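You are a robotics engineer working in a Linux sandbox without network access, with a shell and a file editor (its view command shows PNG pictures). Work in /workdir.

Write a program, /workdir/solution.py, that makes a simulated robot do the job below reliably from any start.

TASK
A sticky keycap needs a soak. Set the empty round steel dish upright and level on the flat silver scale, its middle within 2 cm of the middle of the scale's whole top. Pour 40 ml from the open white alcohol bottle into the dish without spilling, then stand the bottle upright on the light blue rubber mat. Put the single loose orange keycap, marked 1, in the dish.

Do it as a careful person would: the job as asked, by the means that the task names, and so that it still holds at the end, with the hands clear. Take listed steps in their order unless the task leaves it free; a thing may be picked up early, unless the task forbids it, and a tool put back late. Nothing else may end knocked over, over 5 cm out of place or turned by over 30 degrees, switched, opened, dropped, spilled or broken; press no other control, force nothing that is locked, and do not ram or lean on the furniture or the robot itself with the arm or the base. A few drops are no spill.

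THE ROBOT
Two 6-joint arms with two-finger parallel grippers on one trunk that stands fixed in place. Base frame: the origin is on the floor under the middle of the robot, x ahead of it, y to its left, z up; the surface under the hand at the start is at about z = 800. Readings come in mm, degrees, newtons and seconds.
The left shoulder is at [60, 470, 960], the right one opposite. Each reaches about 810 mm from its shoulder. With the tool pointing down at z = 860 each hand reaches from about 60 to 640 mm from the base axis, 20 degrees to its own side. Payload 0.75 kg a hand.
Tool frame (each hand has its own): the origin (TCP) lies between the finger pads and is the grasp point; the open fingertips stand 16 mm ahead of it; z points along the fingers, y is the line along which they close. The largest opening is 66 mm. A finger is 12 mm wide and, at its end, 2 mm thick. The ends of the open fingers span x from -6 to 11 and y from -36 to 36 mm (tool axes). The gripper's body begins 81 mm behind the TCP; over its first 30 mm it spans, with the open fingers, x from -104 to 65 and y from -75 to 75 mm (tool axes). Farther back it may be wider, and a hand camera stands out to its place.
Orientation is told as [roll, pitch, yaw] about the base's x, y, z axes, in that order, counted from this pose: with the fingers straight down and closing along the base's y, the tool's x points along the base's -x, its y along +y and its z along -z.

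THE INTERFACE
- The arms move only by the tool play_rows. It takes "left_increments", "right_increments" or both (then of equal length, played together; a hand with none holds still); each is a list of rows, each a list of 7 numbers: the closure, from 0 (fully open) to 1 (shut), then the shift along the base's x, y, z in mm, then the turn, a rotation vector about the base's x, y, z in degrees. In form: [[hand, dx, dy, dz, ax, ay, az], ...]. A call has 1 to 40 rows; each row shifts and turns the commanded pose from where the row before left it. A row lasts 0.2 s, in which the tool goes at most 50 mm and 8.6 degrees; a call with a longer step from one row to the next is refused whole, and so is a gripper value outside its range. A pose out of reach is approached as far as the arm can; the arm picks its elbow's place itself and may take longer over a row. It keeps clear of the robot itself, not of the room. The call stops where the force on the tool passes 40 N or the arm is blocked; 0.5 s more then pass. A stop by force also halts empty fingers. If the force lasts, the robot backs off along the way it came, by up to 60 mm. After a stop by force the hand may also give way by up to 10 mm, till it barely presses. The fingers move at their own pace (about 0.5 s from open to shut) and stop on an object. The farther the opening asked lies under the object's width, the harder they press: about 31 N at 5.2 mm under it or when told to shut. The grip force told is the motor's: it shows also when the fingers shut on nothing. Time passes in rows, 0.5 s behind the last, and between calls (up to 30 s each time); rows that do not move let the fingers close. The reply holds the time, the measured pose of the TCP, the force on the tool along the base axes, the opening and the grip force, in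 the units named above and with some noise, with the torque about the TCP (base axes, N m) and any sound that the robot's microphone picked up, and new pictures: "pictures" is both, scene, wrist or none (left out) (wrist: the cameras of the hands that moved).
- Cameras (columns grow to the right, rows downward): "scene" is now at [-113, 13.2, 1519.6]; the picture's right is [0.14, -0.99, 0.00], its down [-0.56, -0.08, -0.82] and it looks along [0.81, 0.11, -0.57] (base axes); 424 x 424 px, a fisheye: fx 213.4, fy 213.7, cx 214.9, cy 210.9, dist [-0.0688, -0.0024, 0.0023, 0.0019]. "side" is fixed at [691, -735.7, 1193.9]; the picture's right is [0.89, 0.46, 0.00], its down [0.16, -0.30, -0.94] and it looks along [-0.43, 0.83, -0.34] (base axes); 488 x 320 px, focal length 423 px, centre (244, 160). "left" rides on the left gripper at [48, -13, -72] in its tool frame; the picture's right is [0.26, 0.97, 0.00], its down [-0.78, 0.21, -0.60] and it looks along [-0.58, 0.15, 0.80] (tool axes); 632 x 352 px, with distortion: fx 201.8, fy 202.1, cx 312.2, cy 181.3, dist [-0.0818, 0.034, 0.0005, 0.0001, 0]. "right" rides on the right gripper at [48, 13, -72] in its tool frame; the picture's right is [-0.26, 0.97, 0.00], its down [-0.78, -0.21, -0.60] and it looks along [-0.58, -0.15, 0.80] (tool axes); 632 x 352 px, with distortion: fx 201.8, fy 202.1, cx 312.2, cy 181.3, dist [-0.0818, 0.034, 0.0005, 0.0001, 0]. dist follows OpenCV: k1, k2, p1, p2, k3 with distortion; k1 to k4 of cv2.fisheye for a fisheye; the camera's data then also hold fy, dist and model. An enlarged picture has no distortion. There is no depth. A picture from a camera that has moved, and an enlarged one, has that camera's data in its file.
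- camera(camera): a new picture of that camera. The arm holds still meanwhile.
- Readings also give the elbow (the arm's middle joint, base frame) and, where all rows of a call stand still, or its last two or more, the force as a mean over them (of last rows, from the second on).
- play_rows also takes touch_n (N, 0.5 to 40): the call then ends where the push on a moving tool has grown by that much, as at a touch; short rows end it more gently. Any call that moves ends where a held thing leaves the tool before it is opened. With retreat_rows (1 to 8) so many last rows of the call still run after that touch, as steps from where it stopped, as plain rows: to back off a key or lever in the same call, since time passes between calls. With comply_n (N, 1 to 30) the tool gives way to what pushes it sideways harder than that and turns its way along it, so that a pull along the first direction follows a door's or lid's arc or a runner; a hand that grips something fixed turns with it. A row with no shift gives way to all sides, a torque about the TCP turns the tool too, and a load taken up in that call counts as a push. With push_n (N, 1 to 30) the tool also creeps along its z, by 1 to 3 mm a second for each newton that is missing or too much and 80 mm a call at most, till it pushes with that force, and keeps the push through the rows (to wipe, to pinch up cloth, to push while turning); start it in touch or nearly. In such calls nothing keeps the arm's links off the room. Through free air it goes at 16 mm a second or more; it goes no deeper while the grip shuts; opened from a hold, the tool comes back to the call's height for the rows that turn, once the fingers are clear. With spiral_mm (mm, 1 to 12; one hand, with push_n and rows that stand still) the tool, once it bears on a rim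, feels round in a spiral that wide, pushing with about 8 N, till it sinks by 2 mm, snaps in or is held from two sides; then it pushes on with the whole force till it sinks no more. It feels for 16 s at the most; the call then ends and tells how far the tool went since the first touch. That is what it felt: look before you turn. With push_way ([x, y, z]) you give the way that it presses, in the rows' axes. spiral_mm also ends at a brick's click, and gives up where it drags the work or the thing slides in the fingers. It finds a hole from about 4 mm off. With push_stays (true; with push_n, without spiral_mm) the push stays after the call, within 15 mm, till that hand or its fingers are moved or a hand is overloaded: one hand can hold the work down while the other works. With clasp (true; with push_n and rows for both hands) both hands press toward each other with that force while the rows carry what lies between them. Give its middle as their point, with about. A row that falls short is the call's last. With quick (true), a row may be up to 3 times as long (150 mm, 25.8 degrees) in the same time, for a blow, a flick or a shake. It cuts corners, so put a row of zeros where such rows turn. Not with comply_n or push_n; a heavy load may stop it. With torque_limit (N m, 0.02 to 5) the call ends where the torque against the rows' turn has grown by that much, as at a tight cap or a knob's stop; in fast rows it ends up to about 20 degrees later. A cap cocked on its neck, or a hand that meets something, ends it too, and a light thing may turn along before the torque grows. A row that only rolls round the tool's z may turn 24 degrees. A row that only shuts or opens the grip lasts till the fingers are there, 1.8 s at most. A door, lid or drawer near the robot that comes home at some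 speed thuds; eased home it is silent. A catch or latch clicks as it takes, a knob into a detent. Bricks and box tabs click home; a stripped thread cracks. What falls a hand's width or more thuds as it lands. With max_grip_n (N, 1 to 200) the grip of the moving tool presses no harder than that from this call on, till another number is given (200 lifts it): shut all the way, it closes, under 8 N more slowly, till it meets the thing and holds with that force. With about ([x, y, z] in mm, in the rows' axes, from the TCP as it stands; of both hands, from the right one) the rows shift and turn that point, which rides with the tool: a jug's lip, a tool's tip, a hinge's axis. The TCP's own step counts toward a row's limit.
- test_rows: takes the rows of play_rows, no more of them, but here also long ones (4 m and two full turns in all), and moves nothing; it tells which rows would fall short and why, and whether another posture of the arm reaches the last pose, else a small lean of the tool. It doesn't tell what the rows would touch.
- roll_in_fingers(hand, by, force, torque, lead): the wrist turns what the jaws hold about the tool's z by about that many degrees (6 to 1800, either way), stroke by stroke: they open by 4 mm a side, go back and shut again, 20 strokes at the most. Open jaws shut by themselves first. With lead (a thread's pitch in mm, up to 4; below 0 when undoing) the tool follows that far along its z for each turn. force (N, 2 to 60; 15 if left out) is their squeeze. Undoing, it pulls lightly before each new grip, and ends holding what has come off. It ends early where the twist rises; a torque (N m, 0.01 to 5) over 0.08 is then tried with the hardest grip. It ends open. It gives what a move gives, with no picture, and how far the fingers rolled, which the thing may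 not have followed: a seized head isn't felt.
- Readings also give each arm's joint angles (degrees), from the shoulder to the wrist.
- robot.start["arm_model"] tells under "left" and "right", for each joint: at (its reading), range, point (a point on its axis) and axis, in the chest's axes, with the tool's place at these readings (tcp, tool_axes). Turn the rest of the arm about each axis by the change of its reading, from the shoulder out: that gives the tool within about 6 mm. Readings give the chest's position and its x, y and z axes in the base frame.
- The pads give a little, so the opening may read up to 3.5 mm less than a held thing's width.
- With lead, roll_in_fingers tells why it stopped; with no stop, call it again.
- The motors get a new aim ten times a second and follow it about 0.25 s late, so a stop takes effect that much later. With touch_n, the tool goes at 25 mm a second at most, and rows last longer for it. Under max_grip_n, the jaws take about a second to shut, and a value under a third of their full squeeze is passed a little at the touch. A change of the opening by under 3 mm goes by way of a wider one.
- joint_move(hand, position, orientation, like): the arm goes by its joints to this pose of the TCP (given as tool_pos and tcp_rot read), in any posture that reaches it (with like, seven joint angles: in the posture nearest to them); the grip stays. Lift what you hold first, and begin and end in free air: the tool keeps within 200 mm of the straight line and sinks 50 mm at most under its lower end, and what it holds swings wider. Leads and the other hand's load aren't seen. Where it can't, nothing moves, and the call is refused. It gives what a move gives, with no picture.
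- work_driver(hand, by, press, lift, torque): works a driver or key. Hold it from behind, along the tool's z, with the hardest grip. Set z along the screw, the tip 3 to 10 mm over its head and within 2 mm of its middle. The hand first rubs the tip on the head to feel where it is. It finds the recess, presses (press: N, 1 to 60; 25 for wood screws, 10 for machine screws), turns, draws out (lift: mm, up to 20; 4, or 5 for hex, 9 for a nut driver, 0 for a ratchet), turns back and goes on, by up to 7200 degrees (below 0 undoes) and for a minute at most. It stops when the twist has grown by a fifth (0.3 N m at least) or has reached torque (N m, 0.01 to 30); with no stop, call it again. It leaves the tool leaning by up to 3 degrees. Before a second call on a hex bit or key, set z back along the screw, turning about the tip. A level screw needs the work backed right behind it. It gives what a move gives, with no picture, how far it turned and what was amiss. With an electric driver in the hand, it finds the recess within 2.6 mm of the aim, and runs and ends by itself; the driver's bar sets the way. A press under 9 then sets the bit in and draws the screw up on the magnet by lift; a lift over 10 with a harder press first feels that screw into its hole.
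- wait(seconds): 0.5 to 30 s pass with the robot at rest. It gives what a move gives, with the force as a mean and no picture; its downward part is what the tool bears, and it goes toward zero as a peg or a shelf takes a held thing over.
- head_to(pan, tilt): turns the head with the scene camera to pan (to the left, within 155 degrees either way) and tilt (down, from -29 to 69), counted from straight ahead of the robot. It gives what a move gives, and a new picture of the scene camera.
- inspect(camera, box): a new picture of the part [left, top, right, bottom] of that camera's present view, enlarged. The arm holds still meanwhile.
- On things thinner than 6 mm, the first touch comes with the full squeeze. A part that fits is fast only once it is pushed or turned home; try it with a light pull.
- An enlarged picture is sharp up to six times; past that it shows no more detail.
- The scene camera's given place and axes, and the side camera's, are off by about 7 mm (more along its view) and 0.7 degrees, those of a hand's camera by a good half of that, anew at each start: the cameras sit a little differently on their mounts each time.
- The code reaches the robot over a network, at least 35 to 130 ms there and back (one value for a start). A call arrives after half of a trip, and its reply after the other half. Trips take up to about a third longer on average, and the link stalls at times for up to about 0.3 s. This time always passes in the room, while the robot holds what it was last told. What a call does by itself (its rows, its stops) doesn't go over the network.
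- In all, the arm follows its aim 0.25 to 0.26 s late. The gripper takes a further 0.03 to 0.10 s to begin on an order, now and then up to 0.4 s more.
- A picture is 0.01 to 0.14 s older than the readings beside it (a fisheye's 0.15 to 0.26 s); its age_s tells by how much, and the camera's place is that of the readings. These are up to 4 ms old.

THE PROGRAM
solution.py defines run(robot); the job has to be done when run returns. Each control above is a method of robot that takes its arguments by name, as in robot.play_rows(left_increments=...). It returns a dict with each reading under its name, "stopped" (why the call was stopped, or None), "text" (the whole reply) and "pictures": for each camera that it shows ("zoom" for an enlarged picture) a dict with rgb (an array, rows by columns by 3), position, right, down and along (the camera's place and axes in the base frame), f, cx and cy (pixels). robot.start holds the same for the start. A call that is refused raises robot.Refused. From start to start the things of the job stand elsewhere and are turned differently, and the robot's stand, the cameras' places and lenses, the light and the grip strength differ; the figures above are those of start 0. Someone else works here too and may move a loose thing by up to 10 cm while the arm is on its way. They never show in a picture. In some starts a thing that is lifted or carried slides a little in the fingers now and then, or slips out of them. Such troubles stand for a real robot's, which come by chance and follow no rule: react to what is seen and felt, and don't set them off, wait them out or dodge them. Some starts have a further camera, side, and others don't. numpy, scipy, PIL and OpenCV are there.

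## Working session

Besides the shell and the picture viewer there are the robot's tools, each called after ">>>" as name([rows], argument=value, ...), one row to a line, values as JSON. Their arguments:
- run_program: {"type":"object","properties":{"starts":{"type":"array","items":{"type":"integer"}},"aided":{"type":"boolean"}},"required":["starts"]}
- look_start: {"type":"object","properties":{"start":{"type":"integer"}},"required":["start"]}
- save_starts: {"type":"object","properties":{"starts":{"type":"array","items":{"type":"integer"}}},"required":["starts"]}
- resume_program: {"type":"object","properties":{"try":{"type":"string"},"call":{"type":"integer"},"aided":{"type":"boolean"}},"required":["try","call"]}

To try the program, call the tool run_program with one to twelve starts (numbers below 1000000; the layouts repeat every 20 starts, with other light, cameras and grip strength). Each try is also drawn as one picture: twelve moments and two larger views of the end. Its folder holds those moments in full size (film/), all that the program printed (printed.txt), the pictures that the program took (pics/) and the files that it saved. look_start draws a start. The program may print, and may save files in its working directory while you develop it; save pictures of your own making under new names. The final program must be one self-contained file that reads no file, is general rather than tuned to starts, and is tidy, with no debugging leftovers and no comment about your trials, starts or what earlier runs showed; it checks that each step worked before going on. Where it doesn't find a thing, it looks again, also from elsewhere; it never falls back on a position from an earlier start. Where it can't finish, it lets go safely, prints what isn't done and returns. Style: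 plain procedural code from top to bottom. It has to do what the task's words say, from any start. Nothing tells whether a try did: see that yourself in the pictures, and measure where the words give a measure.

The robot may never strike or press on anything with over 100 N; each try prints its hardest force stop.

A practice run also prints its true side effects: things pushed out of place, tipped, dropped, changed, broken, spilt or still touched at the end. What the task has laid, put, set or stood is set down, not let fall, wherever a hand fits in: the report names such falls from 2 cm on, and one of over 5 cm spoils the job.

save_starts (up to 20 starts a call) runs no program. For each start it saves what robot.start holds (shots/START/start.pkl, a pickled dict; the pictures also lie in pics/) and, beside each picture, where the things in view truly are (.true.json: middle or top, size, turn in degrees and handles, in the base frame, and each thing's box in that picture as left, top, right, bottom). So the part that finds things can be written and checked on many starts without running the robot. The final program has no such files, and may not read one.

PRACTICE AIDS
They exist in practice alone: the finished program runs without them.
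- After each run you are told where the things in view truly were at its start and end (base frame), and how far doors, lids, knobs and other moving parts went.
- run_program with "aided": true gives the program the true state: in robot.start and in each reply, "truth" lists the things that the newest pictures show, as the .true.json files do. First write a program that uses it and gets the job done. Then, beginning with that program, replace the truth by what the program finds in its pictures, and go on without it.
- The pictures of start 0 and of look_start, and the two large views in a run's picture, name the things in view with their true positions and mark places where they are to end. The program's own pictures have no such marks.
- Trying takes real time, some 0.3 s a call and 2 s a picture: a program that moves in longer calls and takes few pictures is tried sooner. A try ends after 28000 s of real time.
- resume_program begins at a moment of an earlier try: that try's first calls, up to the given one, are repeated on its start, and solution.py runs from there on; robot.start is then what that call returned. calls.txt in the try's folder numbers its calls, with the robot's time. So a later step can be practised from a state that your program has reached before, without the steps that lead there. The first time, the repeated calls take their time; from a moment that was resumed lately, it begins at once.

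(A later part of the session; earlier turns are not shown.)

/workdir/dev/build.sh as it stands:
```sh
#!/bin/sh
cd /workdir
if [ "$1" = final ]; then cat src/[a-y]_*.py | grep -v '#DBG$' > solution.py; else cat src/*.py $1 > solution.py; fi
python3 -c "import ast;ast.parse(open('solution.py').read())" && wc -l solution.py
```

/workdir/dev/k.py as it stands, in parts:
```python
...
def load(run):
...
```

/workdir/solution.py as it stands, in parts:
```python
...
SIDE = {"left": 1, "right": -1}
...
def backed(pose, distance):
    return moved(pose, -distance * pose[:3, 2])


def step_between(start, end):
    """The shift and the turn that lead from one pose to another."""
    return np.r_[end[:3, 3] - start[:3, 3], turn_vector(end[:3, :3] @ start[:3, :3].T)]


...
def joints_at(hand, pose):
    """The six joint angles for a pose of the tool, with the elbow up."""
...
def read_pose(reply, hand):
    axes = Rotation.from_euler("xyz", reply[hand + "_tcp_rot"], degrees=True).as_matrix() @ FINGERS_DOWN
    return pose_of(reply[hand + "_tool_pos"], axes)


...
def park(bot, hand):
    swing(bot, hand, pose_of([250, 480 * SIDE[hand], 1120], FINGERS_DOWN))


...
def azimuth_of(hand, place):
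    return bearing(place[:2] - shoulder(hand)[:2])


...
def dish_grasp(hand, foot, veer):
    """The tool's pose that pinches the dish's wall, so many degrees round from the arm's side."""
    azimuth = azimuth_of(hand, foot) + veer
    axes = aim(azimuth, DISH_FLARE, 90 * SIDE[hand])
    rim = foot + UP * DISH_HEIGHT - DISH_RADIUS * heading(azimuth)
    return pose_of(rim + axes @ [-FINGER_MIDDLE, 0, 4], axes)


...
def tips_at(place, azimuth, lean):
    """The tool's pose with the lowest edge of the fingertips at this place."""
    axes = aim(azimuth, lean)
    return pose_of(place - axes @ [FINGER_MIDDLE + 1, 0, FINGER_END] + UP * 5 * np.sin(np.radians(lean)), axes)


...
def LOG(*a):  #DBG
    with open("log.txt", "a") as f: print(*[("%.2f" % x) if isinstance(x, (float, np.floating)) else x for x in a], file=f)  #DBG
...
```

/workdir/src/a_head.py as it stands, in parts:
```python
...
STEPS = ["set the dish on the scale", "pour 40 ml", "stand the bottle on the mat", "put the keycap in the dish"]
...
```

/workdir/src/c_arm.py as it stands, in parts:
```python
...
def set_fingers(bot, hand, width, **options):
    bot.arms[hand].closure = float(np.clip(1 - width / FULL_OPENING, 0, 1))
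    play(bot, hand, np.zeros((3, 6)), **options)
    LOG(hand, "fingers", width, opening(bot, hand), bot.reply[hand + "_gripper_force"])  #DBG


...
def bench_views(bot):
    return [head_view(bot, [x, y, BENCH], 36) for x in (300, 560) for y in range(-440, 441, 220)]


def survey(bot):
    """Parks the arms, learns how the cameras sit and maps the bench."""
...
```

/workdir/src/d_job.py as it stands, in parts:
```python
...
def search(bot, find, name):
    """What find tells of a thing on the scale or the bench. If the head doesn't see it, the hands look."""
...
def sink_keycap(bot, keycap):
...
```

View /workdir/dev/o.png

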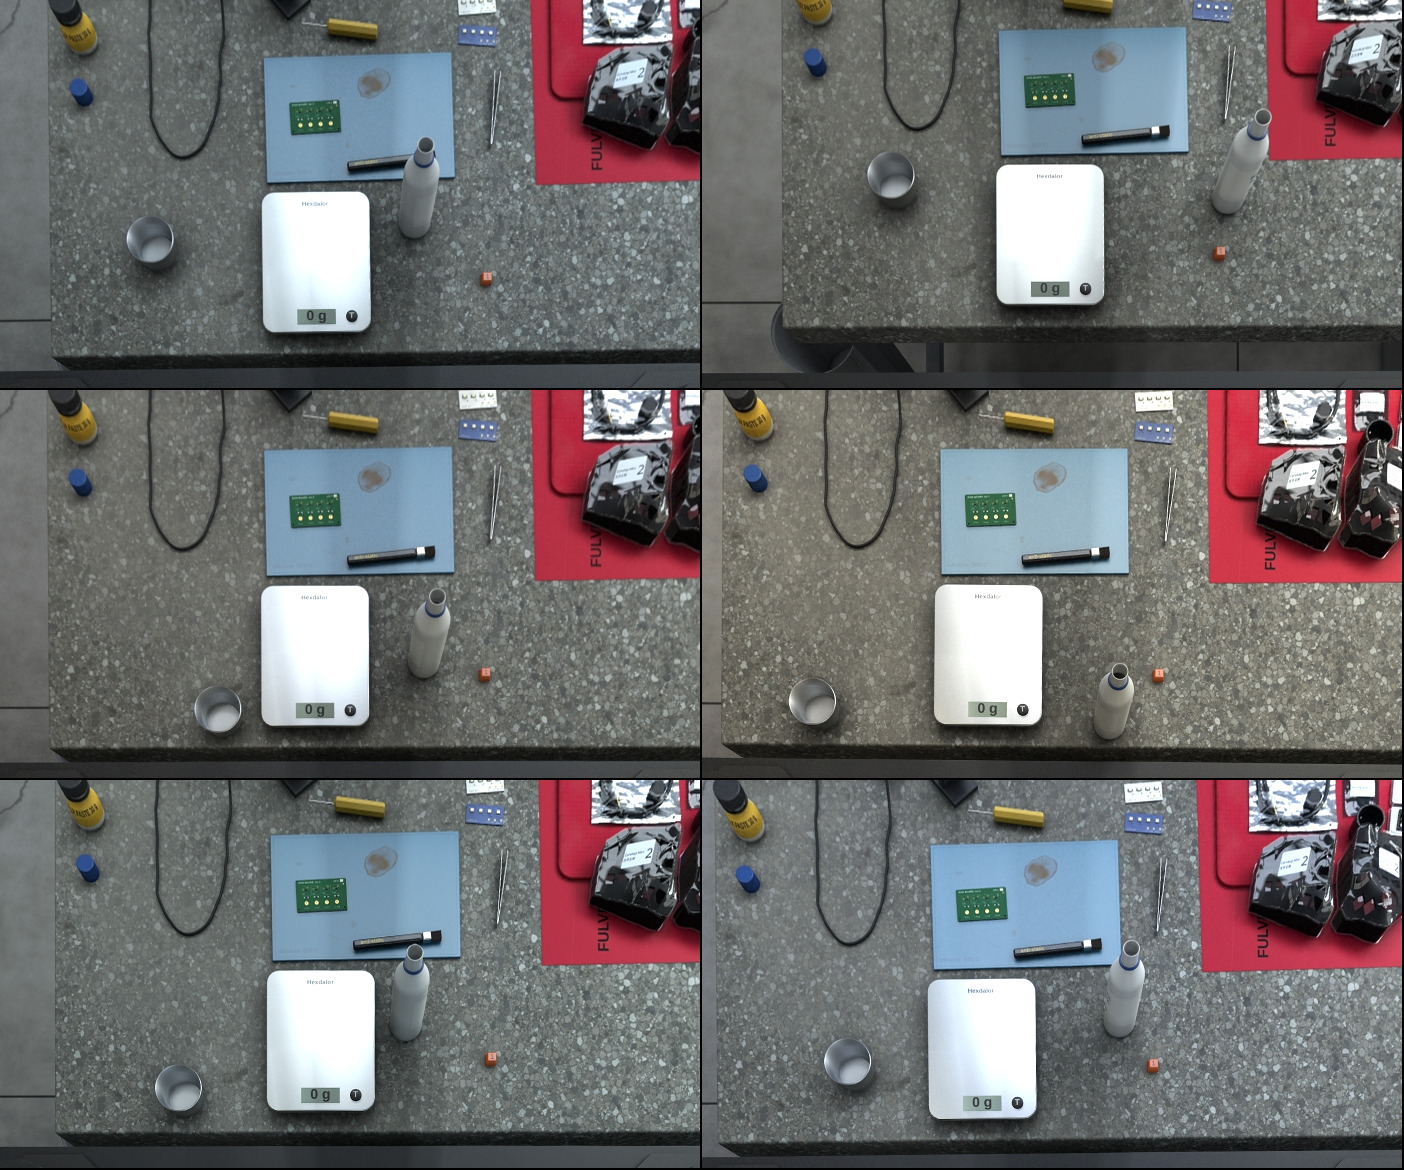

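```bash
cd /workdir && grep -n "TROUBLE\|take dish\|^left t" runs/016_start58/log.txt | cut -c1-250 | head -24; python3 - <<'E'
import pickle
s=pickle.load(open('/workdir/shots/0/start.pkl','rb'))
for j in s['arm_model']['left']['joints'] if 'joints' in s['arm_model']['left'] else s['arm_model']['left']: print(j)
E
```

```text
2:left t 4.30 rows 14 to [ 250.  480. 1120.] miss [-2.8  0.7  3.7 -0.4 -0.4  0.3] F [10.2 -1.6 10.6] j [  3. -31. 107.  -0. 104.   3.] w 66.00 
12:left t 24.90 rows 24 to [220.1 409.6 913.1] miss [-3.3  0.7 -0.7  1.6  1.5  0.1] F [-2.6  2.2 10.2] j [-20. -42. 155.  -0.  52. -88.] w 26.10 
14:take dish 0 [272.5 385.5 800. ] [272.3 385.3 800. ] 0.76
15:left t 28.10 rows 6 to [233.2 404.1 859.9] miss [-0.   0.1  4.6  0.1 -0.1  0.4] F [-1.9 -0.8 11. ] j [-22. -29. 161.   1.  35. -88.] w 26.10 
16:left t 29.20 rows 2 to [233.2 404.1 859.9] miss [-0.3  0.3  4.3 -0.  -0.   0.4] F [-2.2 -1.5  8.9] j [-22. -29. 161.   1.  35. -88.] w 26.10 
17:left t 30.40 rows 2 to [233.2 404.1 859.9] miss [-0.5  0.4  4.1 -0.  -0.   0.4] F [-2.5 -1.8  9.5] j [-22. -29. 161.   1.  35. -88.] w 26.10 
18:left t 31.60 rows 2 to [233.2 404.1 859.9] miss [-0.9  0.5  3.7  0.   0.1  0.4] F [-2.7 -1.3  7.9] j [-22. -29. 161.   1.  35. -88.] w 26.10 
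19:left t 32.80 rows 2 to [233.2 404.1 859.9] miss [-1.1  0.6  3.5  0.   0.1  0.4] F [-3.2 -1.   8.4] j [-22. -29. 161.   1.  35. -88.] w 26.10 
21:take dish 1 [272.3 385.3 800. ] [272.8 385.6 800. ] 0.62
22:left t 35.00 rows 5 to [242.1 401.  826.1] miss [-9.6  4.5 36.4  0.2 -0.1  0.8] F [-2.7 -0.5  7.4] j [-21. -17. 162.   1.  22. -88.] w 26.10 "4.8, -0.4, 1.2]\nright_wrist_torque: [-0.02, -0.04, -0.01]\nright_gripper_width: 66.0\nright_gripper_forc
23:left t 35.80 rows 5 to [242.1 401.  826.1] miss [-9.3  4.6 36.2  0.2 -0.   0.8] F [-4.1 -1.1  6.4] j [-21. -17. 162.   1.  22. -88.] w 26.10 "3.8, -0.1, 1.4]\nright_wrist_torque: [-0.06, -0.04, -0.01]\nright_gripper_width: 66.0\nright_gripper_forc
24:left t 36.60 rows 5 to [242.1 401.  826.1] miss [-9.4  4.6 36.1  0.2 -0.   0.8] F [-4.4 -0.5  6.9] j [-21. -17. 162.   1.  22. -88.] w 26.10 " [4.7, -0.8, 0.5]\nright_wrist_torque: [-0.02, -0.03, 0.0]\nright_gripper_width: 66.0\nright_gripper_forc
25:left t 37.40 rows 5 to [242.1 401.  826.1] miss [-9.5  4.6 36.1  0.2 -0.   0.8] F [-3.3 -1.3  6.3] j [-21. -17. 162.   1.  22. -88.] w 26.10 " [3.6, -0.3, 1.4]\nright_wrist_torque: [0.01, -0.05, 0.01]\nright_gripper_width: 66.0\nright_gripper_forc
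26:left t 38.10 rows 5 to [242.1 401.  826.1] miss [-9.5  4.7 36.   0.2 -0.   0.8] F [-3.6  0.3  5.3] j [-21. -17. 162.   1.  22. -88.] w 26.10 "[3.6, 0.3, 1.1]\nright_wrist_torque: [-0.03, -0.02, -0.03]\nright_gripper_width: 66.0\nright_gripper_forc
28:take dish 2 [272.8 385.6 800. ] [272.6 385.9 800. ] 0.62
29:left t 40.20 rows 4 to [241.9 401.3 826.1] miss [-9.8  4.6 35.7  0.2 -0.   0.8] F [-3.8  0.3  5.3] j [-21. -17. 162.   1.  22. -88.] w 26.10 "[3.4, -0.3, 0.7]\nright_wrist_torque: [0.01, -0.03, -0.03]\nright_gripper_width: 66.0\nright_gripper_forc
30:left t 41.00 rows 4 to [241.9 401.3 826.1] miss [-9.8  4.7 35.7  0.2 -0.   0.8] F [-3.6  0.1  6. ] j [-21. -17. 162.   1.  22. -88.] w 26.10 ": [3.0, -0.6, 0.5]\nright_wrist_torque: [0.02, -0.01, 0.0]\nright_gripper_width: 66.0\nright_gripper_forc
31:left t 41.80 rows 4 to [241.9 401.3 826.1] miss [-9.9  4.7 35.6  0.2 -0.   0.8] F [-3.6  0.4  5.5] j [-21. -17. 162.   1.  22. -88.] w 26.10 " [2.6, -1.0, 0.6]\nright_wrist_torque: [-0.01, -0.01, 0.0]\nright_gripper_width: 66.0\nright_gripper_forc
32:left t 42.50 rows 4 to [241.9 401.3 826.1] miss [-9.9  4.7 35.6  0.2  0.1  0.8] F [-3.8 -0.2  4.7] j [-21. -17. 162.   1.  22. -88.] w 26.10 " [3.0, 0.1, 0.3]\nright_wrist_torque: [-0.01, -0.02, 0.02]\nright_gripper_width: 66.0\nright_gripper_forc
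33:left t 43.30 rows 4 to [241.9 401.3 826.1] miss [-9.8  4.9 35.5  0.2  0.1  0.8] F [-2.3 -0.6  5.1] j [-21. -17. 162.   1.  22. -88.] w 26.10 "3.0, -0.2, 1.6]\nright_wrist_torque: [-0.03, -0.01, -0.03]\nright_gripper_width: 66.0\nright_gripper_forc
35:take dish 2 [272.6 385.9 800. ] [273.9 386.4 800. ] 0.62
36:left t 45.40 rows 4 to [243.2 401.8 826.1] miss [-11.1   4.4  35.3   0.2   0.1   0.8] F [-3.6 -0.2  5.4] j [-21. -17. 162.   1.  22. -87.] w 26.10 "[1.9, -0.6, 0.6]\nright_wrist_torque: [0.02, -0.01, -0.03]\nright_gripper_width: 66.0\nright_grippe
37:left t 46.10 rows 4 to [243.2 401.8 826.1] miss [-11.2   4.4  35.3   0.2   0.1   0.8] F [-2.6 -0.3  4.7] j [-21. -17. 162.   1.  22. -87.] w 26.10 "2.1, -0.3, 1.1]\nright_wrist_torque: [-0.02, -0.01, -0.01]\nright_gripper_width: 66.0\nright_grippe
38:left t 46.90 rows 4 to [243.2 401.8 826.1] miss [-11.2   4.4  35.2   0.2   0.1   0.8] F [-3.3  0.7  4.5] j [-21. -17. 162.   1.  22. -87.] w 26.10 " [2.6, 0.4, 1.0]\nright_wrist_torque: [0.02, -0.01, -0.01]\nright_gripper_width: 66.0\nright_grippe
at
range
point
axis
slides
tcp
tool_axes
```

```bash
cd /workdir && sed -n 22p runs/016_start58/log.txt | cut -c150-700; python3 - <<'E'
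import pickle
s=pickle.load(open('/workdir/shots/0/start.pkl','rb'))
print(s['arm_model']['left']['range'], s['arm_model']['left']['at'])
E
cat > dev/p2.py <<'E'
exec(open('/workdir/dev/k.py').read())
R=load('016_start58')
for r in R:
    if r.tag=='move' and r.hand=='left' and r.want[2]>150: print(r.want,r.got)
E
python3 dev/p2.py | head -12
```

```text
.4, 1.2]\nright_wrist_torque: [-0.02, -0.04, -0.01]\nright_gripper_width: 66.0\nright_gripper_force: 0.2\nright_joint angles: [-4.8, -30.7, 0.0, 104.3, 1.3, 106.0, -4.4]\nright_elbow: [-42.3, -461.0, 1248.0]\nleft joints allow a turn about the tool's z of: [170.0, -10.0]\nchest position: [-0.0, 0.0, 960.2]\nchest axes: [[1.0, 0.0, 0.0], [0.0, 1.0, 0.0], [0.0, 0.0, 1.0]]\nhead pan, tilt: [-0.1, 52.1]"
[[-175.0, 175.0], [-104.0, 70.0], [0.0, 0.0], [2.0, 178.0], [-175.0, 175.0], [-105.0, 126.0], [-175.0, 175.0]] [38.08, -2.88, 0.0, 86.77, 0.1, 96.69, 37.92]
[-20.2 -42.2 154.9  -0.5  52.3 -88.3] [-22.  -41.3 154.3   1.2  54.  -90.9]
[-21.6 -28.7 160.6   1.2  34.7 -88.1] [-21.8 -29.8 160.2   1.5  36.3 -89. ]
[-21.6 -28.7 160.6   1.2  34.7 -88.1] [-21.6 -29.8 160.2   1.3  36.3 -88.7]
[-21.6 -28.7 160.6   1.2  34.7 -88.1] [-21.6 -29.9 160.3   1.3  36.2 -88.6]
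[-21.6 -28.7 160.6   1.2  34.7 -88.1] [-21.7 -29.8 160.3   1.3  36.2 -88.7]
[-21.6 -28.7 160.6   1.2  34.7 -88.1] [-21.7 -29.8 160.4   1.3  36.2 -88.7]
[-21.4 -17.  162.1   1.   21.6 -87.6] [-21.7 -29.8 160.5   1.3  36.1 -88.7]
[-21.4 -17.  162.1   1.   21.6 -87.6] [-21.6 -29.6 160.4   1.3  36.1 -88.6]
[-21.4 -17.  162.1   1.   21.6 -87.6] [-21.6 -29.6 160.4   1.3  36.1 -88.6]
[-21.4 -17.  162.1   1.   21.6 -87.6] [-21.6 -29.7 160.5   1.3  36.1 -88.6]
[-21.4 -17.  162.1   1.   21.6 -87.6] [-21.6 -29.7 160.5   1.3  36.1 -88.6]
[-21.4 -17.  162.1   1.   21.7 -87.6] [-21.6 -29.7 160.5   1.4  36.  -88.8]Traceback (most recent call last):
  File "/workdir/dev/p2.py", line 4, in <module>
    if r.tag=='move' and r.hand=='left' and r.want[2]>150: print(r.want,r.got)
                                                           ~~~~~^^^^^^^^^^^^^^
BrokenPipeError: [Errno 32] Broken pipe
```

```bash
cd /workdir && cat > dev/x_reach.py <<'E'
def run(robot):
    arms = {hand: SimpleNamespace(offset=np.zeros(3), twist=np.eye(4), mount=np.zeros(3), slack=np.zeros(6), closure=0.0, grip=None, home=None) for hand in SIDE}
    bot = SimpleNamespace(robot=robot, reply=robot.start, arms=arms)
    park(bot, "left"); park(bot, "right")
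    seen = set()
    def test(hand, g):
        now = read_pose(bot.reply, hand)
        a = backed(g, 90)
        r = robot.test_rows(**{hand + "_increments": [[0, *map(float, step_between(now, a))], [0, *map(float, step_between(a, g))]]})
        return r["text"]
    for x, y in [(272, 385), (230, 400), (230, 470), (230, 300), (230, 200), (280, 470), (330, 470), (300, 540)]:
        for veer in (0, 30, -30, 55, -55, 80, -80):
            g = dish_grasp("left", np.array([x, y, 800.]), veer)
            t = test("left", g)
            LOG(x, y, veer, joints_at("left", g).round(), t[:260].replace("\n", " | "))
    for x, y in [(330, -200), (330, -250), (380, -250), (330, -150), (380, -150), (400, -300), (350, -350)]:
        for lean in (-45, -35, 0, 40, 50):
            p = np.array([x, y, 801.5])
            g = tips_at(p, azimuth_of("right", p), lean)
            t = test("right", g)
            LOG(x, y, lean, joints_at("right", g).round(), t[:260].replace("\n", " | "))
E
cp solution.py /tmp/solution_keep.py; dev/build.sh dev/x_reach.py
```

```text
1234 solution.py
```

>>> run_program(starts=[58], aided=true)

```text
start 58: the program ran to its end; ended at 17 s after 93 calls; force stops 0; side effects: none; picture: runs/017_start58/film.png
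truly, at the start (base frame, mm): rinsing dish middle [267.0, 386.0, 815.0], turned 138.0 degrees; parts scale pan top [368.0, 120.0, 818.0], turned -90.0 degrees; alcohol bottle middle [252.0, -72.0, 864.0], turned 152.0 degrees; silicone mat middle [590.0, 50.0, 801.0], turned -89.0 degrees; number keycap middle [330.0, -150.0, 804.0], turned -90.0 degrees; dish top [267.0, 386.0, 804.0], turned 138.0 degrees; parts scale tare button middle [264.0, 65.0, 819.0], slid to -0.0 (shut 0.0, open 2.0); parts scale middle [350.0, 120.0, 809.0], turned -90.0 degrees; board brush middle [515.0, 0.0, 807.0], turned -84.0 degrees; pair of tweezers middle [600.0, -163.0, 804.0], turned -6.0 degrees; leg middle [592.0, -167.0, 804.0], turned to -0.0 degrees (shut 0.0, open 4.0); green row board middle [590.0, 120.0, 805.0], turned -87.0 degrees; led board middle [720.0, -140.0, 802.0], turned -95.0 degrees; solder wire dispenser middle [728.0, 80.0, 807.0], turned 82.0 degrees
truly, at the end (base frame, mm): rinsing dish middle [267.0, 386.0, 815.0], turned 138.0 degrees; parts scale pan top [368.0, 120.0, 818.0], turned -90.0 degrees; alcohol bottle middle [252.0, -72.0, 864.0], turned 152.0 degrees; silicone mat middle [590.0, 50.0, 801.0], turned -89.0 degrees; number keycap middle [330.0, -150.0, 804.0], turned -90.0 degrees; dish top [267.0, 386.0, 804.0], turned 138.0 degrees
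truly, parts that move: parts scale tare button slides from 0 (shut) to 2 (open) mm: -0 at the start, -0 to -0 on the way, -0 at the end; leg turns from 0 (shut) to 4 (open) degrees: -0 at the start, -0 to -0 on the way, -0 at the end
```

```bash
cd /workdir && cp /tmp/solution_keep.py solution.py; tail -n +3 runs/017_start58/log.txt | cut -c1-230 | sed 's/nothing moved[^|]*//' | awk '{print}' | cut -c1-175
```

```text
swing lowest 1016.08 room 22.23
right t 9.40 rows 25 to [ 250. -480. 1120.] miss [-0.3 -0.9 14.7  1.3 -0.8 -0.1] F [8.6 1.4 7.1] j [ -3. -31. 107.   0. 104.  -3.] w 66.00 
272 385 0 [-21. -17. 162.  -1.  20. -88.] left hand would fall short: row 2 (row 2: the arm would meet the robot's body; short by 31.0 mm and 0.0 degrees; no clear posture rea
272 385 30 [ -37.  -14.  159.   24.   26. -156.] every row is in reach
272 385 -30 [ -5. -13. 158. -25.  26. -22.] every row is in reach
272 385 55 [-43.  -8. 153.  27.  34. 172.] left hand would fall short: row 1, 2 (row 1: joint 6 at its end (1 is at the shoulder); short by 9.0 mm and 4.0 degrees; another pos
272 385 -55 [ -0.  -7. 152. -26.  34.   9.] every row is in reach
272 385 80 [-44.  -2. 146.  22.  41. 151.] left hand would fall short: row 1, 2 (row 1: joint 6 at its end (1 is at the shoulder); short by 40.0 mm and 22.0 degrees; another p
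272 385 -80 [ -0.  -1. 145. -22.  42.  29.] every row is in reach
230 400 0 [-21. -29. 169.  -1.  24. -87.] left hand would fall short: row 1, 2 (row 1: the arm would meet the robot's body; short by 16.0 mm and 5.0 degrees; no clear posture 
230 400 30 [ -43.  -24.  167.   24.   30. -161.] left hand would fall short: row 2 (row 2: the arm would meet the robot's body; short by 85.0 mm and 0.0 degrees; no clear post
230 400 -30 [ -0. -22. 166. -24.  30. -17.] left hand would fall short: row 2 (row 2: the arm would meet the robot's body; short by 73.0 mm and 0.0 degrees; no clear posture r
230 400 55 [-50. -16. 161.  26.  36. 166.] left hand would fall short: row 1, 2 (row 1: joint 6 at its end (1 is at the shoulder); short by 17.0 mm and 8.0 degrees; no clear p
230 400 -55 [  5. -14. 159. -26.  36.  14.] every row is in reach
230 400 80 [-49.  -8. 154.  22.  41. 146.] left hand would fall short: row 1, 2 (row 1: joint 6 at its end (1 is at the shoulder); short by 44.0 mm and 25.0 degrees; no clear 
230 400 -80 [  4.  -8. 153. -22.  41.  34.] every row is in reach
230 470 0 [  2. -34. 172.  -1.  27. -87.] left hand would fall short: row 1, 2 (row 1: the arm would meet the robot's body; short by 21.0 mm and 9.0 degrees; no clear posture 
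230 470 30 [ -23.  -27.  169.   23.   32. -162.] left hand would fall short: row 1, 2 (row 1: the arm would meet the robot's body; short by 13.0 mm and 7.0 degrees; no clear p
230 470 -30 [ 25. -26. 168. -24.  32. -15.] left hand would fall short: row 1, 2 (row 1: the arm would meet the robot's body; short by 15.0 mm and 4.0 degrees; no clear postur
230 470 55 [-30. -18. 163.  25.  37. 164.] left hand would fall short: row 1, 2 (row 1: joint 6 at its end (1 is at the shoulder); short by 18.0 mm and 12.0 degrees; no clear 
230 470 -55 [ 30. -17. 162. -26.  37.  16.] left hand would fall short: row 2 (row 2: the arm would meet the robot's body; short by 27.0 mm and 0.0 degrees; no clear posture r
230 470 80 [-29. -11. 156.  22.  42. 144.] left hand would fall short: row 1, 2 (row 1: joint 6 at its end (1 is at the shoulder); short by 41.0 mm and 30.0 degrees; no clear 
230 470 -80 [ 28. -10. 155. -22.  42.  35.] every row is in reach
230 300 0 [-44. -14. 160.  -1.  20. -88.] left hand would fall short: row 2 (row 2: the arm would meet the robot's body; short by 35.0 mm and 0.0 degrees; no clear posture rea
230 300 30 [ -59.  -12.  157.   24.   26. -155.] left hand would fall short: row 2 (row 2: the arm would meet the robot's body; short by 35.0 mm and 0.0 degrees; no clear post
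230 300 -30 [-30. -11. 156. -25.  26. -23.] every row is in reach
230 300 55 [-65.  -6. 151.  26.  34. 173.] left hand would fall short: row 1, 2 (row 1: joint 6 at its end (1 is at the shoulder); short by 9.0 mm and 3.0 degrees; no clear po
230 300 -55 [-25.  -5. 150. -26.  34.   7.] every row is in reach
230 300 80 [-66.  -0. 143.  22.  42. 152.] left hand would fall short: row 1, 2 (row 1: joint 6 at its end (1 is at the shoulder); short by 48.0 mm and 20.0 degrees; no clear 
230 300 -80 [-25.   1. 142. -22.  42.  28.] every row is in reach
230 200 0 [-57.  -1. 144.  -1.  21. -89.] left hand would fall short: row 2 (row 2: the arm would meet the robot's body; short by 17.0 mm and 0.0 degrees; no clear posture rea
230 200 30 [ -67.    1.  142.   21.   27. -148.] left hand would fall short: row 2 (row 2: the arm would meet the robot's body; short by 35.0 mm and 0.0 degrees; no clear post
230 200 -30 [-47.   2. 141. -21.  27. -31.] every row is in reach
230 200 55 [ -72.    5.  136.   24.   36. -179.] left hand would fall short: row 2 (row 2: the arm would meet the robot's body; short by 34.0 mm and 0.0 degrees; no clear post
230 200 -55 [-43.   6. 135. -24.  36.  -1.] every row is in reach
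230 200 80 [-73.  11. 128.  21.  45. 159.] left hand would fall short: row 1, 2 (row 1: joint 6 at its end (1 is at the shoulder); short by 53.0 mm and 16.0 degrees; no clear 
230 200 -80 [-42.  11. 127. -21.  46.  21.] every row is in reach
280 470 0 [  1. -19. 163.  -1.  21. -88.] left hand would fall short: row 2 (row 2: the arm would meet the robot's body; short by 36.0 mm and 0.0 degrees; no clear posture rea
280 470 30 [ -16.  -15.  160.   24.   27. -157.] every row is in reach
280 470 -30 [ 17. -15. 160. -25.  27. -21.] left hand would fall short: row 2 (row 2: the arm would meet the robot's body; short by 6.0 mm and 0.0 degrees; no clear posture re
280 470 55 [-22.  -9. 154.  27.  34. 171.] left hand would fall short: row 1, 2 (row 1: joint 6 at its end (1 is at the shoulder); short by 9.0 mm and 6.0 degrees; another pos
280 470 -55 [ 23.  -8. 153. -26.  35.  10.] every row is in reach
280 470 80 [-23.  -3. 147.  22.  41. 150.] left hand would fall short: row 1, 2 (row 1: joint 6 at its end (1 is at the shoulder); short by 35.0 mm and 26.0 degrees; another p
280 470 -80 [ 22.  -2. 146. -22.  42.  30.] every row is in reach
330 470 0 [  1.  -9. 154.  -1.  20. -88.] every row is in reach
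330 470 30 [ -12.   -6.  151.   23.   26. -152.] every row is in reach
330 470 -30 [ 13.  -6. 151. -24.  26. -26.] every row is in reach
330 470 55 [-17.  -2. 145.  26.  34. 176.] left hand would fall short: row 2 (row 2: joint 6 at its end (1 is at the shoulder); short by 69.0 mm and 1.0 degrees; another postu
330 470 -55 [ 18.  -1. 144. -26.  35.   4.] every row is in reach
330 470 80 [-18.   4. 138.  22.  43. 155.] left hand would fall short: row 1, 2 (row 1: joint 6 at its end (1 is at the shoulder); short by 32.0 mm and 23.0 degrees; another p
330 470 -80 [ 18.   5. 137. -22.  43.  25.] every row is in reach
300 540 0 [ 17. -13. 158.  -1.  20. -88.] every row is in reach
300 540 30 [   3.  -10.  155.   24.   26. -154.] every row is in reach
300 540 -30 [ 31.  -9. 154. -24.  26. -24.] every row is in reach
300 540 55 [ -3.  -5. 149.  26.  34. 174.] left hand would fall short: row 1, 2 (row 1: joint 6 at its end (1 is at the shoulder); short by 4.0 mm and 3.0 degrees; another pos
300 540 -55 [ 36.  -4. 148. -26.  34.   6.] every row is in reach
300 540 80 [ -4.   1. 142.  22.  42. 153.] every row is in reach
300 540 -80 [ 36.   2. 140. -22.  42.  27.] every row is in reach
330 -200 -45 [ 45.  53.  66.   0. 106.   0.] right hand would fall short: row 1 (row 1: joint 5 at its end (1 is at the shoulder); short by 8.0 mm and 1.0 degrees; another pos
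330 -200 -35 [45. 45. 77.  0. 93.  0.] every row is in reach
330 -200 0 [ 45.  21. 111.   0.  48.  -0.] every row is in reach
330 -200 40 [  45.   11.  143.  180.   14. -180.] every row is in reach
330 -200 50 [  45.   15.  149.  180.   34. -180.] every row is in reach
330 -250 -45 [ 39.  47.  79.   0. 100.  -0.] every row is in reach
330 -250 -35 [39. 39. 88. -0. 88. -0.] every row is in reach
330 -250 0 [ 39.  16. 119.  -0.  45.   0.] every row is in reach
330 -250 40 [  39.    7.  150.  180.   17. -180.] every row is in reach
330 -250 50 [  39.   12.  156.  180.   38. -180.] every row is in reach
380 -250 -45 [ 35.  54.  63.   0. 107.   0.] right hand would fall short: row 1 (row 1: joint 5 at its end (1 is at the shoulder); short by 13.0 mm and 2.0 degrees; another po
380 -250 -35 [35. 46. 75. -0. 94. -0.] every row is in reach
380 -250 0 [ 35.  22. 109.   0.  49.   0.] every row is in reach
380 -250 40 [  35.   12.  142. -180.   14.  180.] every row is in reach
380 -250 50 [  35.   15.  147.  180.   33. -180.] every row is in reach
330 -150 -45 [ 50.  62.  48.   0. 115.   0.] right hand would fall short: row 1, 2 (row 1: joint 5 at its end (1 is at the shoulder); short by 47.0 mm and 6.0 degrees; another
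330 -150 -35 [ 50.  52.  63.   0. 100.  -0.] every row is in reach
330 -150 0 [ 50.  26. 102.  -0.  52.   0.] every row is in reach
330 -150 40 [  50.   15.  135. -180.   11.  180.] every row is in reach
330 -150 50 [  50.   18.  141.  180.   29. -180.] right hand would fall short: row 1 (row 1: the arm can't take that pose from this posture; short by 46.0 mm and 9.0 degrees; 
380 -150 -45 [ 45.  80.  11.   0. 134.   0.] right hand would fall short: row 1, 2 (row 1: joint 5 at its end (1 is at the shoulder); short by 81.0 mm and 10.0 degrees; no cle
380 -150 -35 [ 45.  61.  45.  -0. 109.  -0.] right hand would fall short: row 1 (row 1: joint 5 at its end (1 is at the shoulder); short by 33.0 mm and 4.0 degrees; another po
380 -150 0 [45. 31. 92. -0. 56. -0.] every row is in reach
380 -150 40 [  45.   19.  128. -180.    7.  180.] every row is in reach
380 -150 50 [  45.   21.  134.  180.   25. -180.] every row is in reach
400 -300 -45 [ 27.  53.  67.  -0. 106.  -0.] right hand would fall short: row 1 (row 1: joint 5 at its end (1 is at the shoulder); short by 6.0 mm and 1.0 degrees; another pos
400 -300 -35 [27. 45. 77.  0. 93. -0.] every row is in reach
400 -300 0 [ 27.  21. 111.  -0.  48.  -0.] every row is in reach
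400 -300 40 [  27.   11.  144. -180.   14.  180.] every row is in reach
400 -300 50 [  27.   15.  149. -180.   34.  180.] every row is in reach
350 -350 -45 [22. 42. 90.  0. 94.  0.] every row is in reach
350 -350 -35 [22. 34. 98. -0. 83. -0.] every row is in reach
350 -350 0 [ 22.  12. 127.   0.  42.  -0.] every row is in reach
350 -350 40 [  22.    4.  157. -180.   21.  180.] every row is in reach
350 -350 50 [  22.   10.  162. -180.   42.  180.] every row is in reach
```

```bash
cd /workdir; sed -n 158,186p runs/016_start61/log.txt | cut -c1-140; awk 'NR<4' runs/016_start61/calls.txt | cut -c1-200; grep -n "left the tool" runs/016_start61/calls.txt runs/015_start52/calls.txt | cut -c1-250; sed -n 158,186p runs/015_start52/log.txt | cut -c1-140
```

```text
left t 264.60 rows 26 to [ 250.  480. 1120.] miss [-1.6 -0.9  7.9  0.7 -1.8  0.5] F [ 4.5  1.9 -6.9] j [  4. -32. 108.  -1. 104.   3.] w 66.
swing lowest 991.04 room 22.23
right t 270.50 rows 25 to [ 250. -480. 1120.] miss [ 4.6 -1.2 15.5 -1.2 -0.8  1.1] F [ 8.8 -2.7  7.4] j [ -2. -33. 108.  -1. 102.  -6.] w 66
check scale [0. 0. 0.]
search dish [355.  122.5 818. ] None 0.91
search bottle [527.4 -90.4 800. ] None [0.79, 0.1, 0.16, -0.08, 0.18]
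redness [0, 0, 0]
search keycap [ 335.4 -147.9  800.     0. ] None [0.64]
right fingers 40 39.90 0.10
swing lowest 984.00 room 20.32
right t 284.00 rows 29 to [ 335.4 -143.9  897.5] miss [ -7.7  -0.8 -14.1  -1.3   1.6   0.1] F [2.6 2.7 6.7] j [ 50.  16. 100.   1.  61. -44.
right look [ 2.6  1.8  2.3  3.  -1.5  0.6] offset [ 6.4  2.9 -0.7] [0.1 0.5 2.7]
take keycap 0 [ 335.4 -147.9  800.     0. ] [ 335.5 -147.6  800.     0. ] [0.9]
right t 287.00 rows 3 to [ 335.5 -143.6  897.5] miss [-0.1 -0.4 -2.2  0.2  0.  -0.1] F [ -9.5 -11.   -2.8] j [ 50.  18.  98.   0.  64. -43.]
right look [ 0.1 -0.1 -0.4  0.  -0.1 -0. ] offset [ 6.4  2.9 -1.1] [0.1 0.5 2.8]
take keycap 0 [ 335.5 -147.6  800.     0. ] [ 335.5 -147.6  800.    -0.9] [0.9]
right t 290.40 rows 5 to [ 335.5 -143.6  847.5] miss [ 0.4 -0.3  2.5  0.   0.1 -0.3] F [3.2 3.4 7.1] j [ 50.  23. 101.   0.  56. -43.] w 39.
right look [ 0.1 -0.3  0.3  0.1  0.   0.1] offset [ 6.5  2.6 -0.8] [0.1 0.4 2.7]
take keycap 1 [ 335.5 -147.6  800.    -0.9] [ 335.5 -147.7  800.     0.9] [0.92]
right t 293.80 rows 4 to [ 335.5 -143.7  817.5] miss [ 1.4 -0.3 -0.3 -0.2 -0.   0.1] F [3.3 2.9 5.2] j [ 50.  26. 102.   0.  52. -43.] w 39.
right look [-0.4  0.3  0.3  0.   0.   0.1] offset [ 6.1  2.9 -0.4] [0.1 0.3 2.6]
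take keycap 2 [ 335.5 -147.7  800.     0.9] [ 335.6 -147.6  800.     0. ] [0.93]
right fingers 0 16.20 32.60
right t 301.10 rows 17 to [ 335.3 -143.8  894.8] miss [ 0.5  1.1  2.3  0.3 -0.3 -0.2] F [-0.9  0.9 -8.8] j [ 50.  18.  98.   0.  64. -44.] w
right look [ 0.5 -0.1 -0.3 -0.1 -0.1 -0.2] offset [ 6.6  2.8 -0.7] [0.1 0.4 2.8]
true ([331.0, -149.0, 886.0], 9, [880.0, 892.0])
check dish [0.5 0.3 0. ] 0.91
TROUBLE the right arm was stopped: stopped in row 19 (right hand): the held thing left the tool; the commanded pose is now the measured one
swing lowest 1104.00 room 21.85
1 0.8 s play_rows
2 5.0 s play_rows
3 5.8 s play_rows
left t 253.90 rows 24 to [ 250.  480. 1120.] miss [-0.3 -1.8  7.7  0.6 -2.  -0.2] F [ 3.9 -1.4 -6.4] j [  8. -32. 108.  -2. 104.   2.] w 65.
swing lowest 990.36 room 22.23
right t 260.10 rows 27 to [ 250. -480. 1120.] miss [ 5.3  3.3 18.1 -1.  -0.9  1.8] F [8.8 2.2 6.6] j [ -2. -32. 107.  -3. 102.  -2.] w 65.90
check scale [ 0. -0. -0.]
search dish [355.5  64.4 818. ] None 0.94
search bottle [ 592.2 -110.9  800. ] None [0.13, 0.81, 0.17, -0.04, 0.07]
redness [0, 0, 0]
search keycap [ 336.7 -204.8  800.    -1.7] None [0.78]
right fingers 40 40.20 0.10
swing lowest 984.00 room 19.90
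right t 274.00 rows 29 to [ 336.9 -200.8  897.5] miss [ -6.3  -2.2 -11.2  -0.6   1.2  -0.3] F [1.2 3.2 6.5] j [ 44.   9. 110.  -0.  57. -44.
right look [  9.6 -12.2   2.5  -0.6  -4.2  -1. ] offset [ 9.4 -5.7 -0.5] [1.2 3.3 0.6]
take keycap 0 [ 336.7 -204.8  800.    -1.7] [ 337.  -204.6  800.    -0.9] [0.89]
right t 276.90 rows 3 to [ 337.1 -200.6  897.5] miss [ 2.6 -1.1 -1.2 -0.1 -0.1 -0.4] F [-10.6 -11.3  -1.8] j [ 44.  11. 108.   4.  60. -47.]
right look [-0.1 -0.5 -0.5 -0.1  0.1 -0.2] offset [ 9.2 -6.2 -0.9] [1.1 3.4 0.8]
take keycap 0 [ 337.  -204.6  800.    -0.9] [ 336.9 -204.5  800.     0.9] [0.89]
right t 280.40 rows 5 to [ 337.  -200.5  847.5] miss [-1.3  0.1  1.9 -0.1  0.1  0. ] F [3.1 2.4 7.3] j [ 44.  16. 111.   4.  51. -47.] w 40.
right look [-0.6  0.2 -0.   0.2  0.2  0.4] offset [ 8.7 -6.  -0.9] [0.9 3.2 0.4]
take keycap 1 [ 336.9 -204.5  800.     0.9] [ 336.8 -204.5  800.    -0.9] [0.91]
right t 283.60 rows 4 to [ 337.  -200.5  817.5] miss [-0.1  1.3  0.6  0.1 -0.   0.1] F [1.5 2.  6.6] j [ 44.  20. 113.   4.  46. -47.] w 40.
right look [-0.5  0.3 -0.1  0.1  0.1  0.2] offset [ 8.2 -5.7 -1. ] [0.8 3.1 0.2]
take keycap 2 [ 336.8 -204.5  800.    -0.9] [ 337.2 -204.7  800.    -0.9] [0.91]
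right fingers 0 16.40 29.00
right t 291.00 rows 17 to [ 336.6 -199.2  895.4] miss [-0.1  0.   1.3  0.3 -0.1 -0.2] F [-1.9 -1.2 -9.8] j [ 44.  11. 108.   3.  59. -46.] w
right look [ 0.9 -0.4 -0.2 -0.3 -0.3 -0.6] offset [ 9.1 -6.1 -1.3] [1.1 3.4 0.8]
true ([331.0, -201.0, 883.0], 3, [878.0, 888.0])
check dish [ 0.5 -0.3  0. ] 0.94
TROUBLE the right arm was stopped: stopped in row 14 (right hand): the held thing left the tool; the commanded pose is now the measured one
swing lowest 1104.00 room 22.09
```

```bash
cd /workdir && awk '$2>=269 && $2<=312' runs/016_start61/calls.txt | paste -s -d'|' | cut -c1-1500; awk '$2>=259 && $2<=300' runs/015_start52/calls.txt | paste -s -d'|' | cut -c1-1500
cat > dev/x_slip.py <<'E'
GRIP_N = 5
def run(robot):
    arms = {hand: SimpleNamespace(offset=np.zeros(3), twist=np.eye(4), mount=np.zeros(3), slack=np.zeros(6), closure=0.0, grip=None, home=None) for hand in SIDE}
    bot = SimpleNamespace(robot=robot, reply=robot.start, arms=arms, head_error=np.zeros(6), scale=None, tare=40, flow_tilt=np.inf, left_to_do=STEPS)
    survey(bot)
    bot.dish = search(bot, find_dish, "dish")
    set_fingers(bot, "right", 66, max_grip_n=GRIP_N)
    try:
        sink_keycap(bot, search(bot, find_keycap, "keycap"))
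    except RuntimeError as e:
        print(e)
    park(bot, "right")
    bench_views(bot)
E
dev/build.sh dev/x_slip.py
```

```text
275 270.5 s play_rows|276 270.6 s inspect|277 270.7 s inspect|278 270.8 s inspect|279 270.9 s inspect|280 271.0 s inspect|281 271.1 s inspect|282 271.1 s inspect|283 271.2 s inspect|284 271.3 s inspect|285 271.4 s inspect|286 272.1 s inspect|287 277.4 s play_rows|288 284.0 s play_rows|289 284.8 s play_rows|290 287.0 s play_rows|291 287.8 s play_rows|292 290.4 s play_rows|293 291.2 s play_rows|294 293.8 s play_rows|295 294.6 s play_rows|296 296.9 s play_rows|297 301.1 s play_rows|298 301.9 s play_rows|299 302.7 s inspect|300 306.9 s play_rows|301 309.1 s play_rows|302 310.5 s play_rows
213 260.1 s play_rows|214 260.3 s inspect|215 260.5 s inspect|216 260.6 s inspect|217 260.8 s inspect|218 260.9 s inspect|219 261.1 s inspect|220 261.2 s inspect|221 261.4 s inspect|222 261.5 s inspect|223 261.7 s inspect|224 262.4 s inspect|225 267.3 s play_rows|226 274.0 s play_rows|227 274.8 s play_rows|228 276.9 s play_rows|229 277.8 s play_rows|230 280.4 s play_rows|231 281.2 s play_rows|232 283.6 s play_rows|233 284.5 s play_rows|234 286.8 s play_rows|235 291.0 s play_rows|236 291.9 s play_rows|237 292.6 s inspect|238 296.1 s play_rows|239 298.2 s play_rows|240 299.6 s play_rows
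1226 solution.py
```

>>> resume_program(try="016_start61", call=275, aided=true)

```text
start 61: the program ran to its end; ended at 312 s after 38 calls; force stops 1, the hardest at 42 N; side effects: none; picture: runs/018_start61/film.png
truly, at the start (base frame, mm): rinsing dish middle [251.0, 324.0, 815.0], turned 137.0 degrees; parts scale pan top [368.0, 120.0, 818.0], turned -90.0 degrees; alcohol bottle middle [260.0, -81.0, 864.0], turned -117.0 degrees; silicone mat middle [589.0, 18.0, 801.0], turned 88.0 degrees; number keycap middle [330.0, -150.0, 804.0], turned -90.0 degrees; dish top [251.0, 324.0, 804.0], turned 137.0 degrees; parts scale tare button middle [264.0, 65.0, 819.0], slid to -0.0 (shut 0.0, open 2.0); parts scale middle [350.0, 120.0, 809.0], turned -90.0 degrees; iron lead middle [677.0, 332.0, 807.0]; lid middle [630.0, 490.0, 808.0], turned -90.0 degrees; green row board middle [585.0, -52.0, 805.0], turned 90.0 degrees; pair of tweezers middle [600.0, -163.0, 804.0], turned -6.0 degrees; board brush middle [667.0, 63.0, 807.0], turned 93.0 degrees; leg middle [592.0, -167.0, 804.0], turned to -0.0 degrees (shut 0.0, open 4.0); lid middle [720.0, 490.0, 845.0], turned -90.0 degrees; flux jar middle [720.0, 490.0, 824.0], turned -90.0 degrees
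truly, at the end (base frame, mm): rinsing dish middle [348.0, 121.0, 833.0], turned 126.0 degrees; parts scale pan top [368.0, 120.0, 818.0], turned -90.0 degrees; alcohol bottle middle [519.0, -91.0, 867.0], turned -152.0 degrees; silicone mat middle [589.0, 18.0, 801.0], turned 88.0 degrees; number keycap middle [330.0, -150.0, 804.0], turned -90.0 degrees; dish top [348.0, 121.0, 822.0], turned 126.0 degrees
truly, parts that move: parts scale tare button slides from 0 (shut) to 2 (open) mm: -0 at the start, -0 to -0 on the way, -0 at the end; leg turns from 0 (shut) to 4 (open) degrees: -0 at the start, -0 to -0 on the way, -0 at the end
the right arm was stopped: stopped in row 3 (right hand): the force on the tool passed its limit at 42 N (the readings are from after the stop); the commanded pose is now the measured one
```

>>> resume_program(try="015_start52", call=213, aided=true)

```text
start 52: the program ran to its end; ended at 333 s after 50 calls; force stops 0; side effects: none; picture: runs/019_start52/film.png
truly, at the start (base frame, mm): rinsing dish middle [446.0, 312.0, 815.0], turned 168.0 degrees; parts scale pan top [368.0, 70.0, 818.0], turned -90.0 degrees; alcohol bottle middle [314.0, -115.0, 864.0], turned 154.0 degrees; silicone mat middle [590.0, 0.0, 801.0], turned -89.0 degrees; number keycap middle [330.0, -200.0, 804.0], turned -90.0 degrees; dish top [446.0, 312.0, 804.0], turned 168.0 degrees; parts scale tare button middle [264.0, 15.0, 819.0], slid to -0.0 (shut 0.0, open 2.0); parts scale middle [350.0, 70.0, 809.0], turned -90.0 degrees; board brush middle [515.0, -50.0, 807.0], turned -84.0 degrees; green row board middle [590.0, 70.0, 805.0], turned -87.0 degrees; pair of tweezers middle [600.0, -213.0, 804.0],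 turned -6.0 degrees
truly, at the end (base frame, mm): rinsing dish middle [348.0, 69.0, 833.0], turned 131.0 degrees; parts scale pan top [368.0, 70.0, 818.0], turned -90.0 degrees; alcohol bottle middle [582.0, -104.0, 867.0], turned 129.0 degrees; silicone mat middle [590.0, 0.0, 801.0], turned -89.0 degrees; number keycap middle [353.0, 71.0, 826.0], turned -27.0 degrees; dish top [348.0, 69.0, 822.0], turned 131.0 degrees
truly, parts that move: parts scale tare button slides from 0 (shut) to 2 (open) mm: -0 at the start, -0 to -0 on the way, -0 at the end; leg turns from 0 (shut) to 4 (open) degrees: -0 at the start, -0 to -0 on the way, -0 at the end; solder spool turns from 0 (shut) to 360 (open) degrees: 0 at the start, 0 to 0 on the way, 0 at the end; reflow plate dial turns from 0 (shut) to 180 (open) degrees: 0 at the start, 0 to 0 on the way, 0 at the end
```

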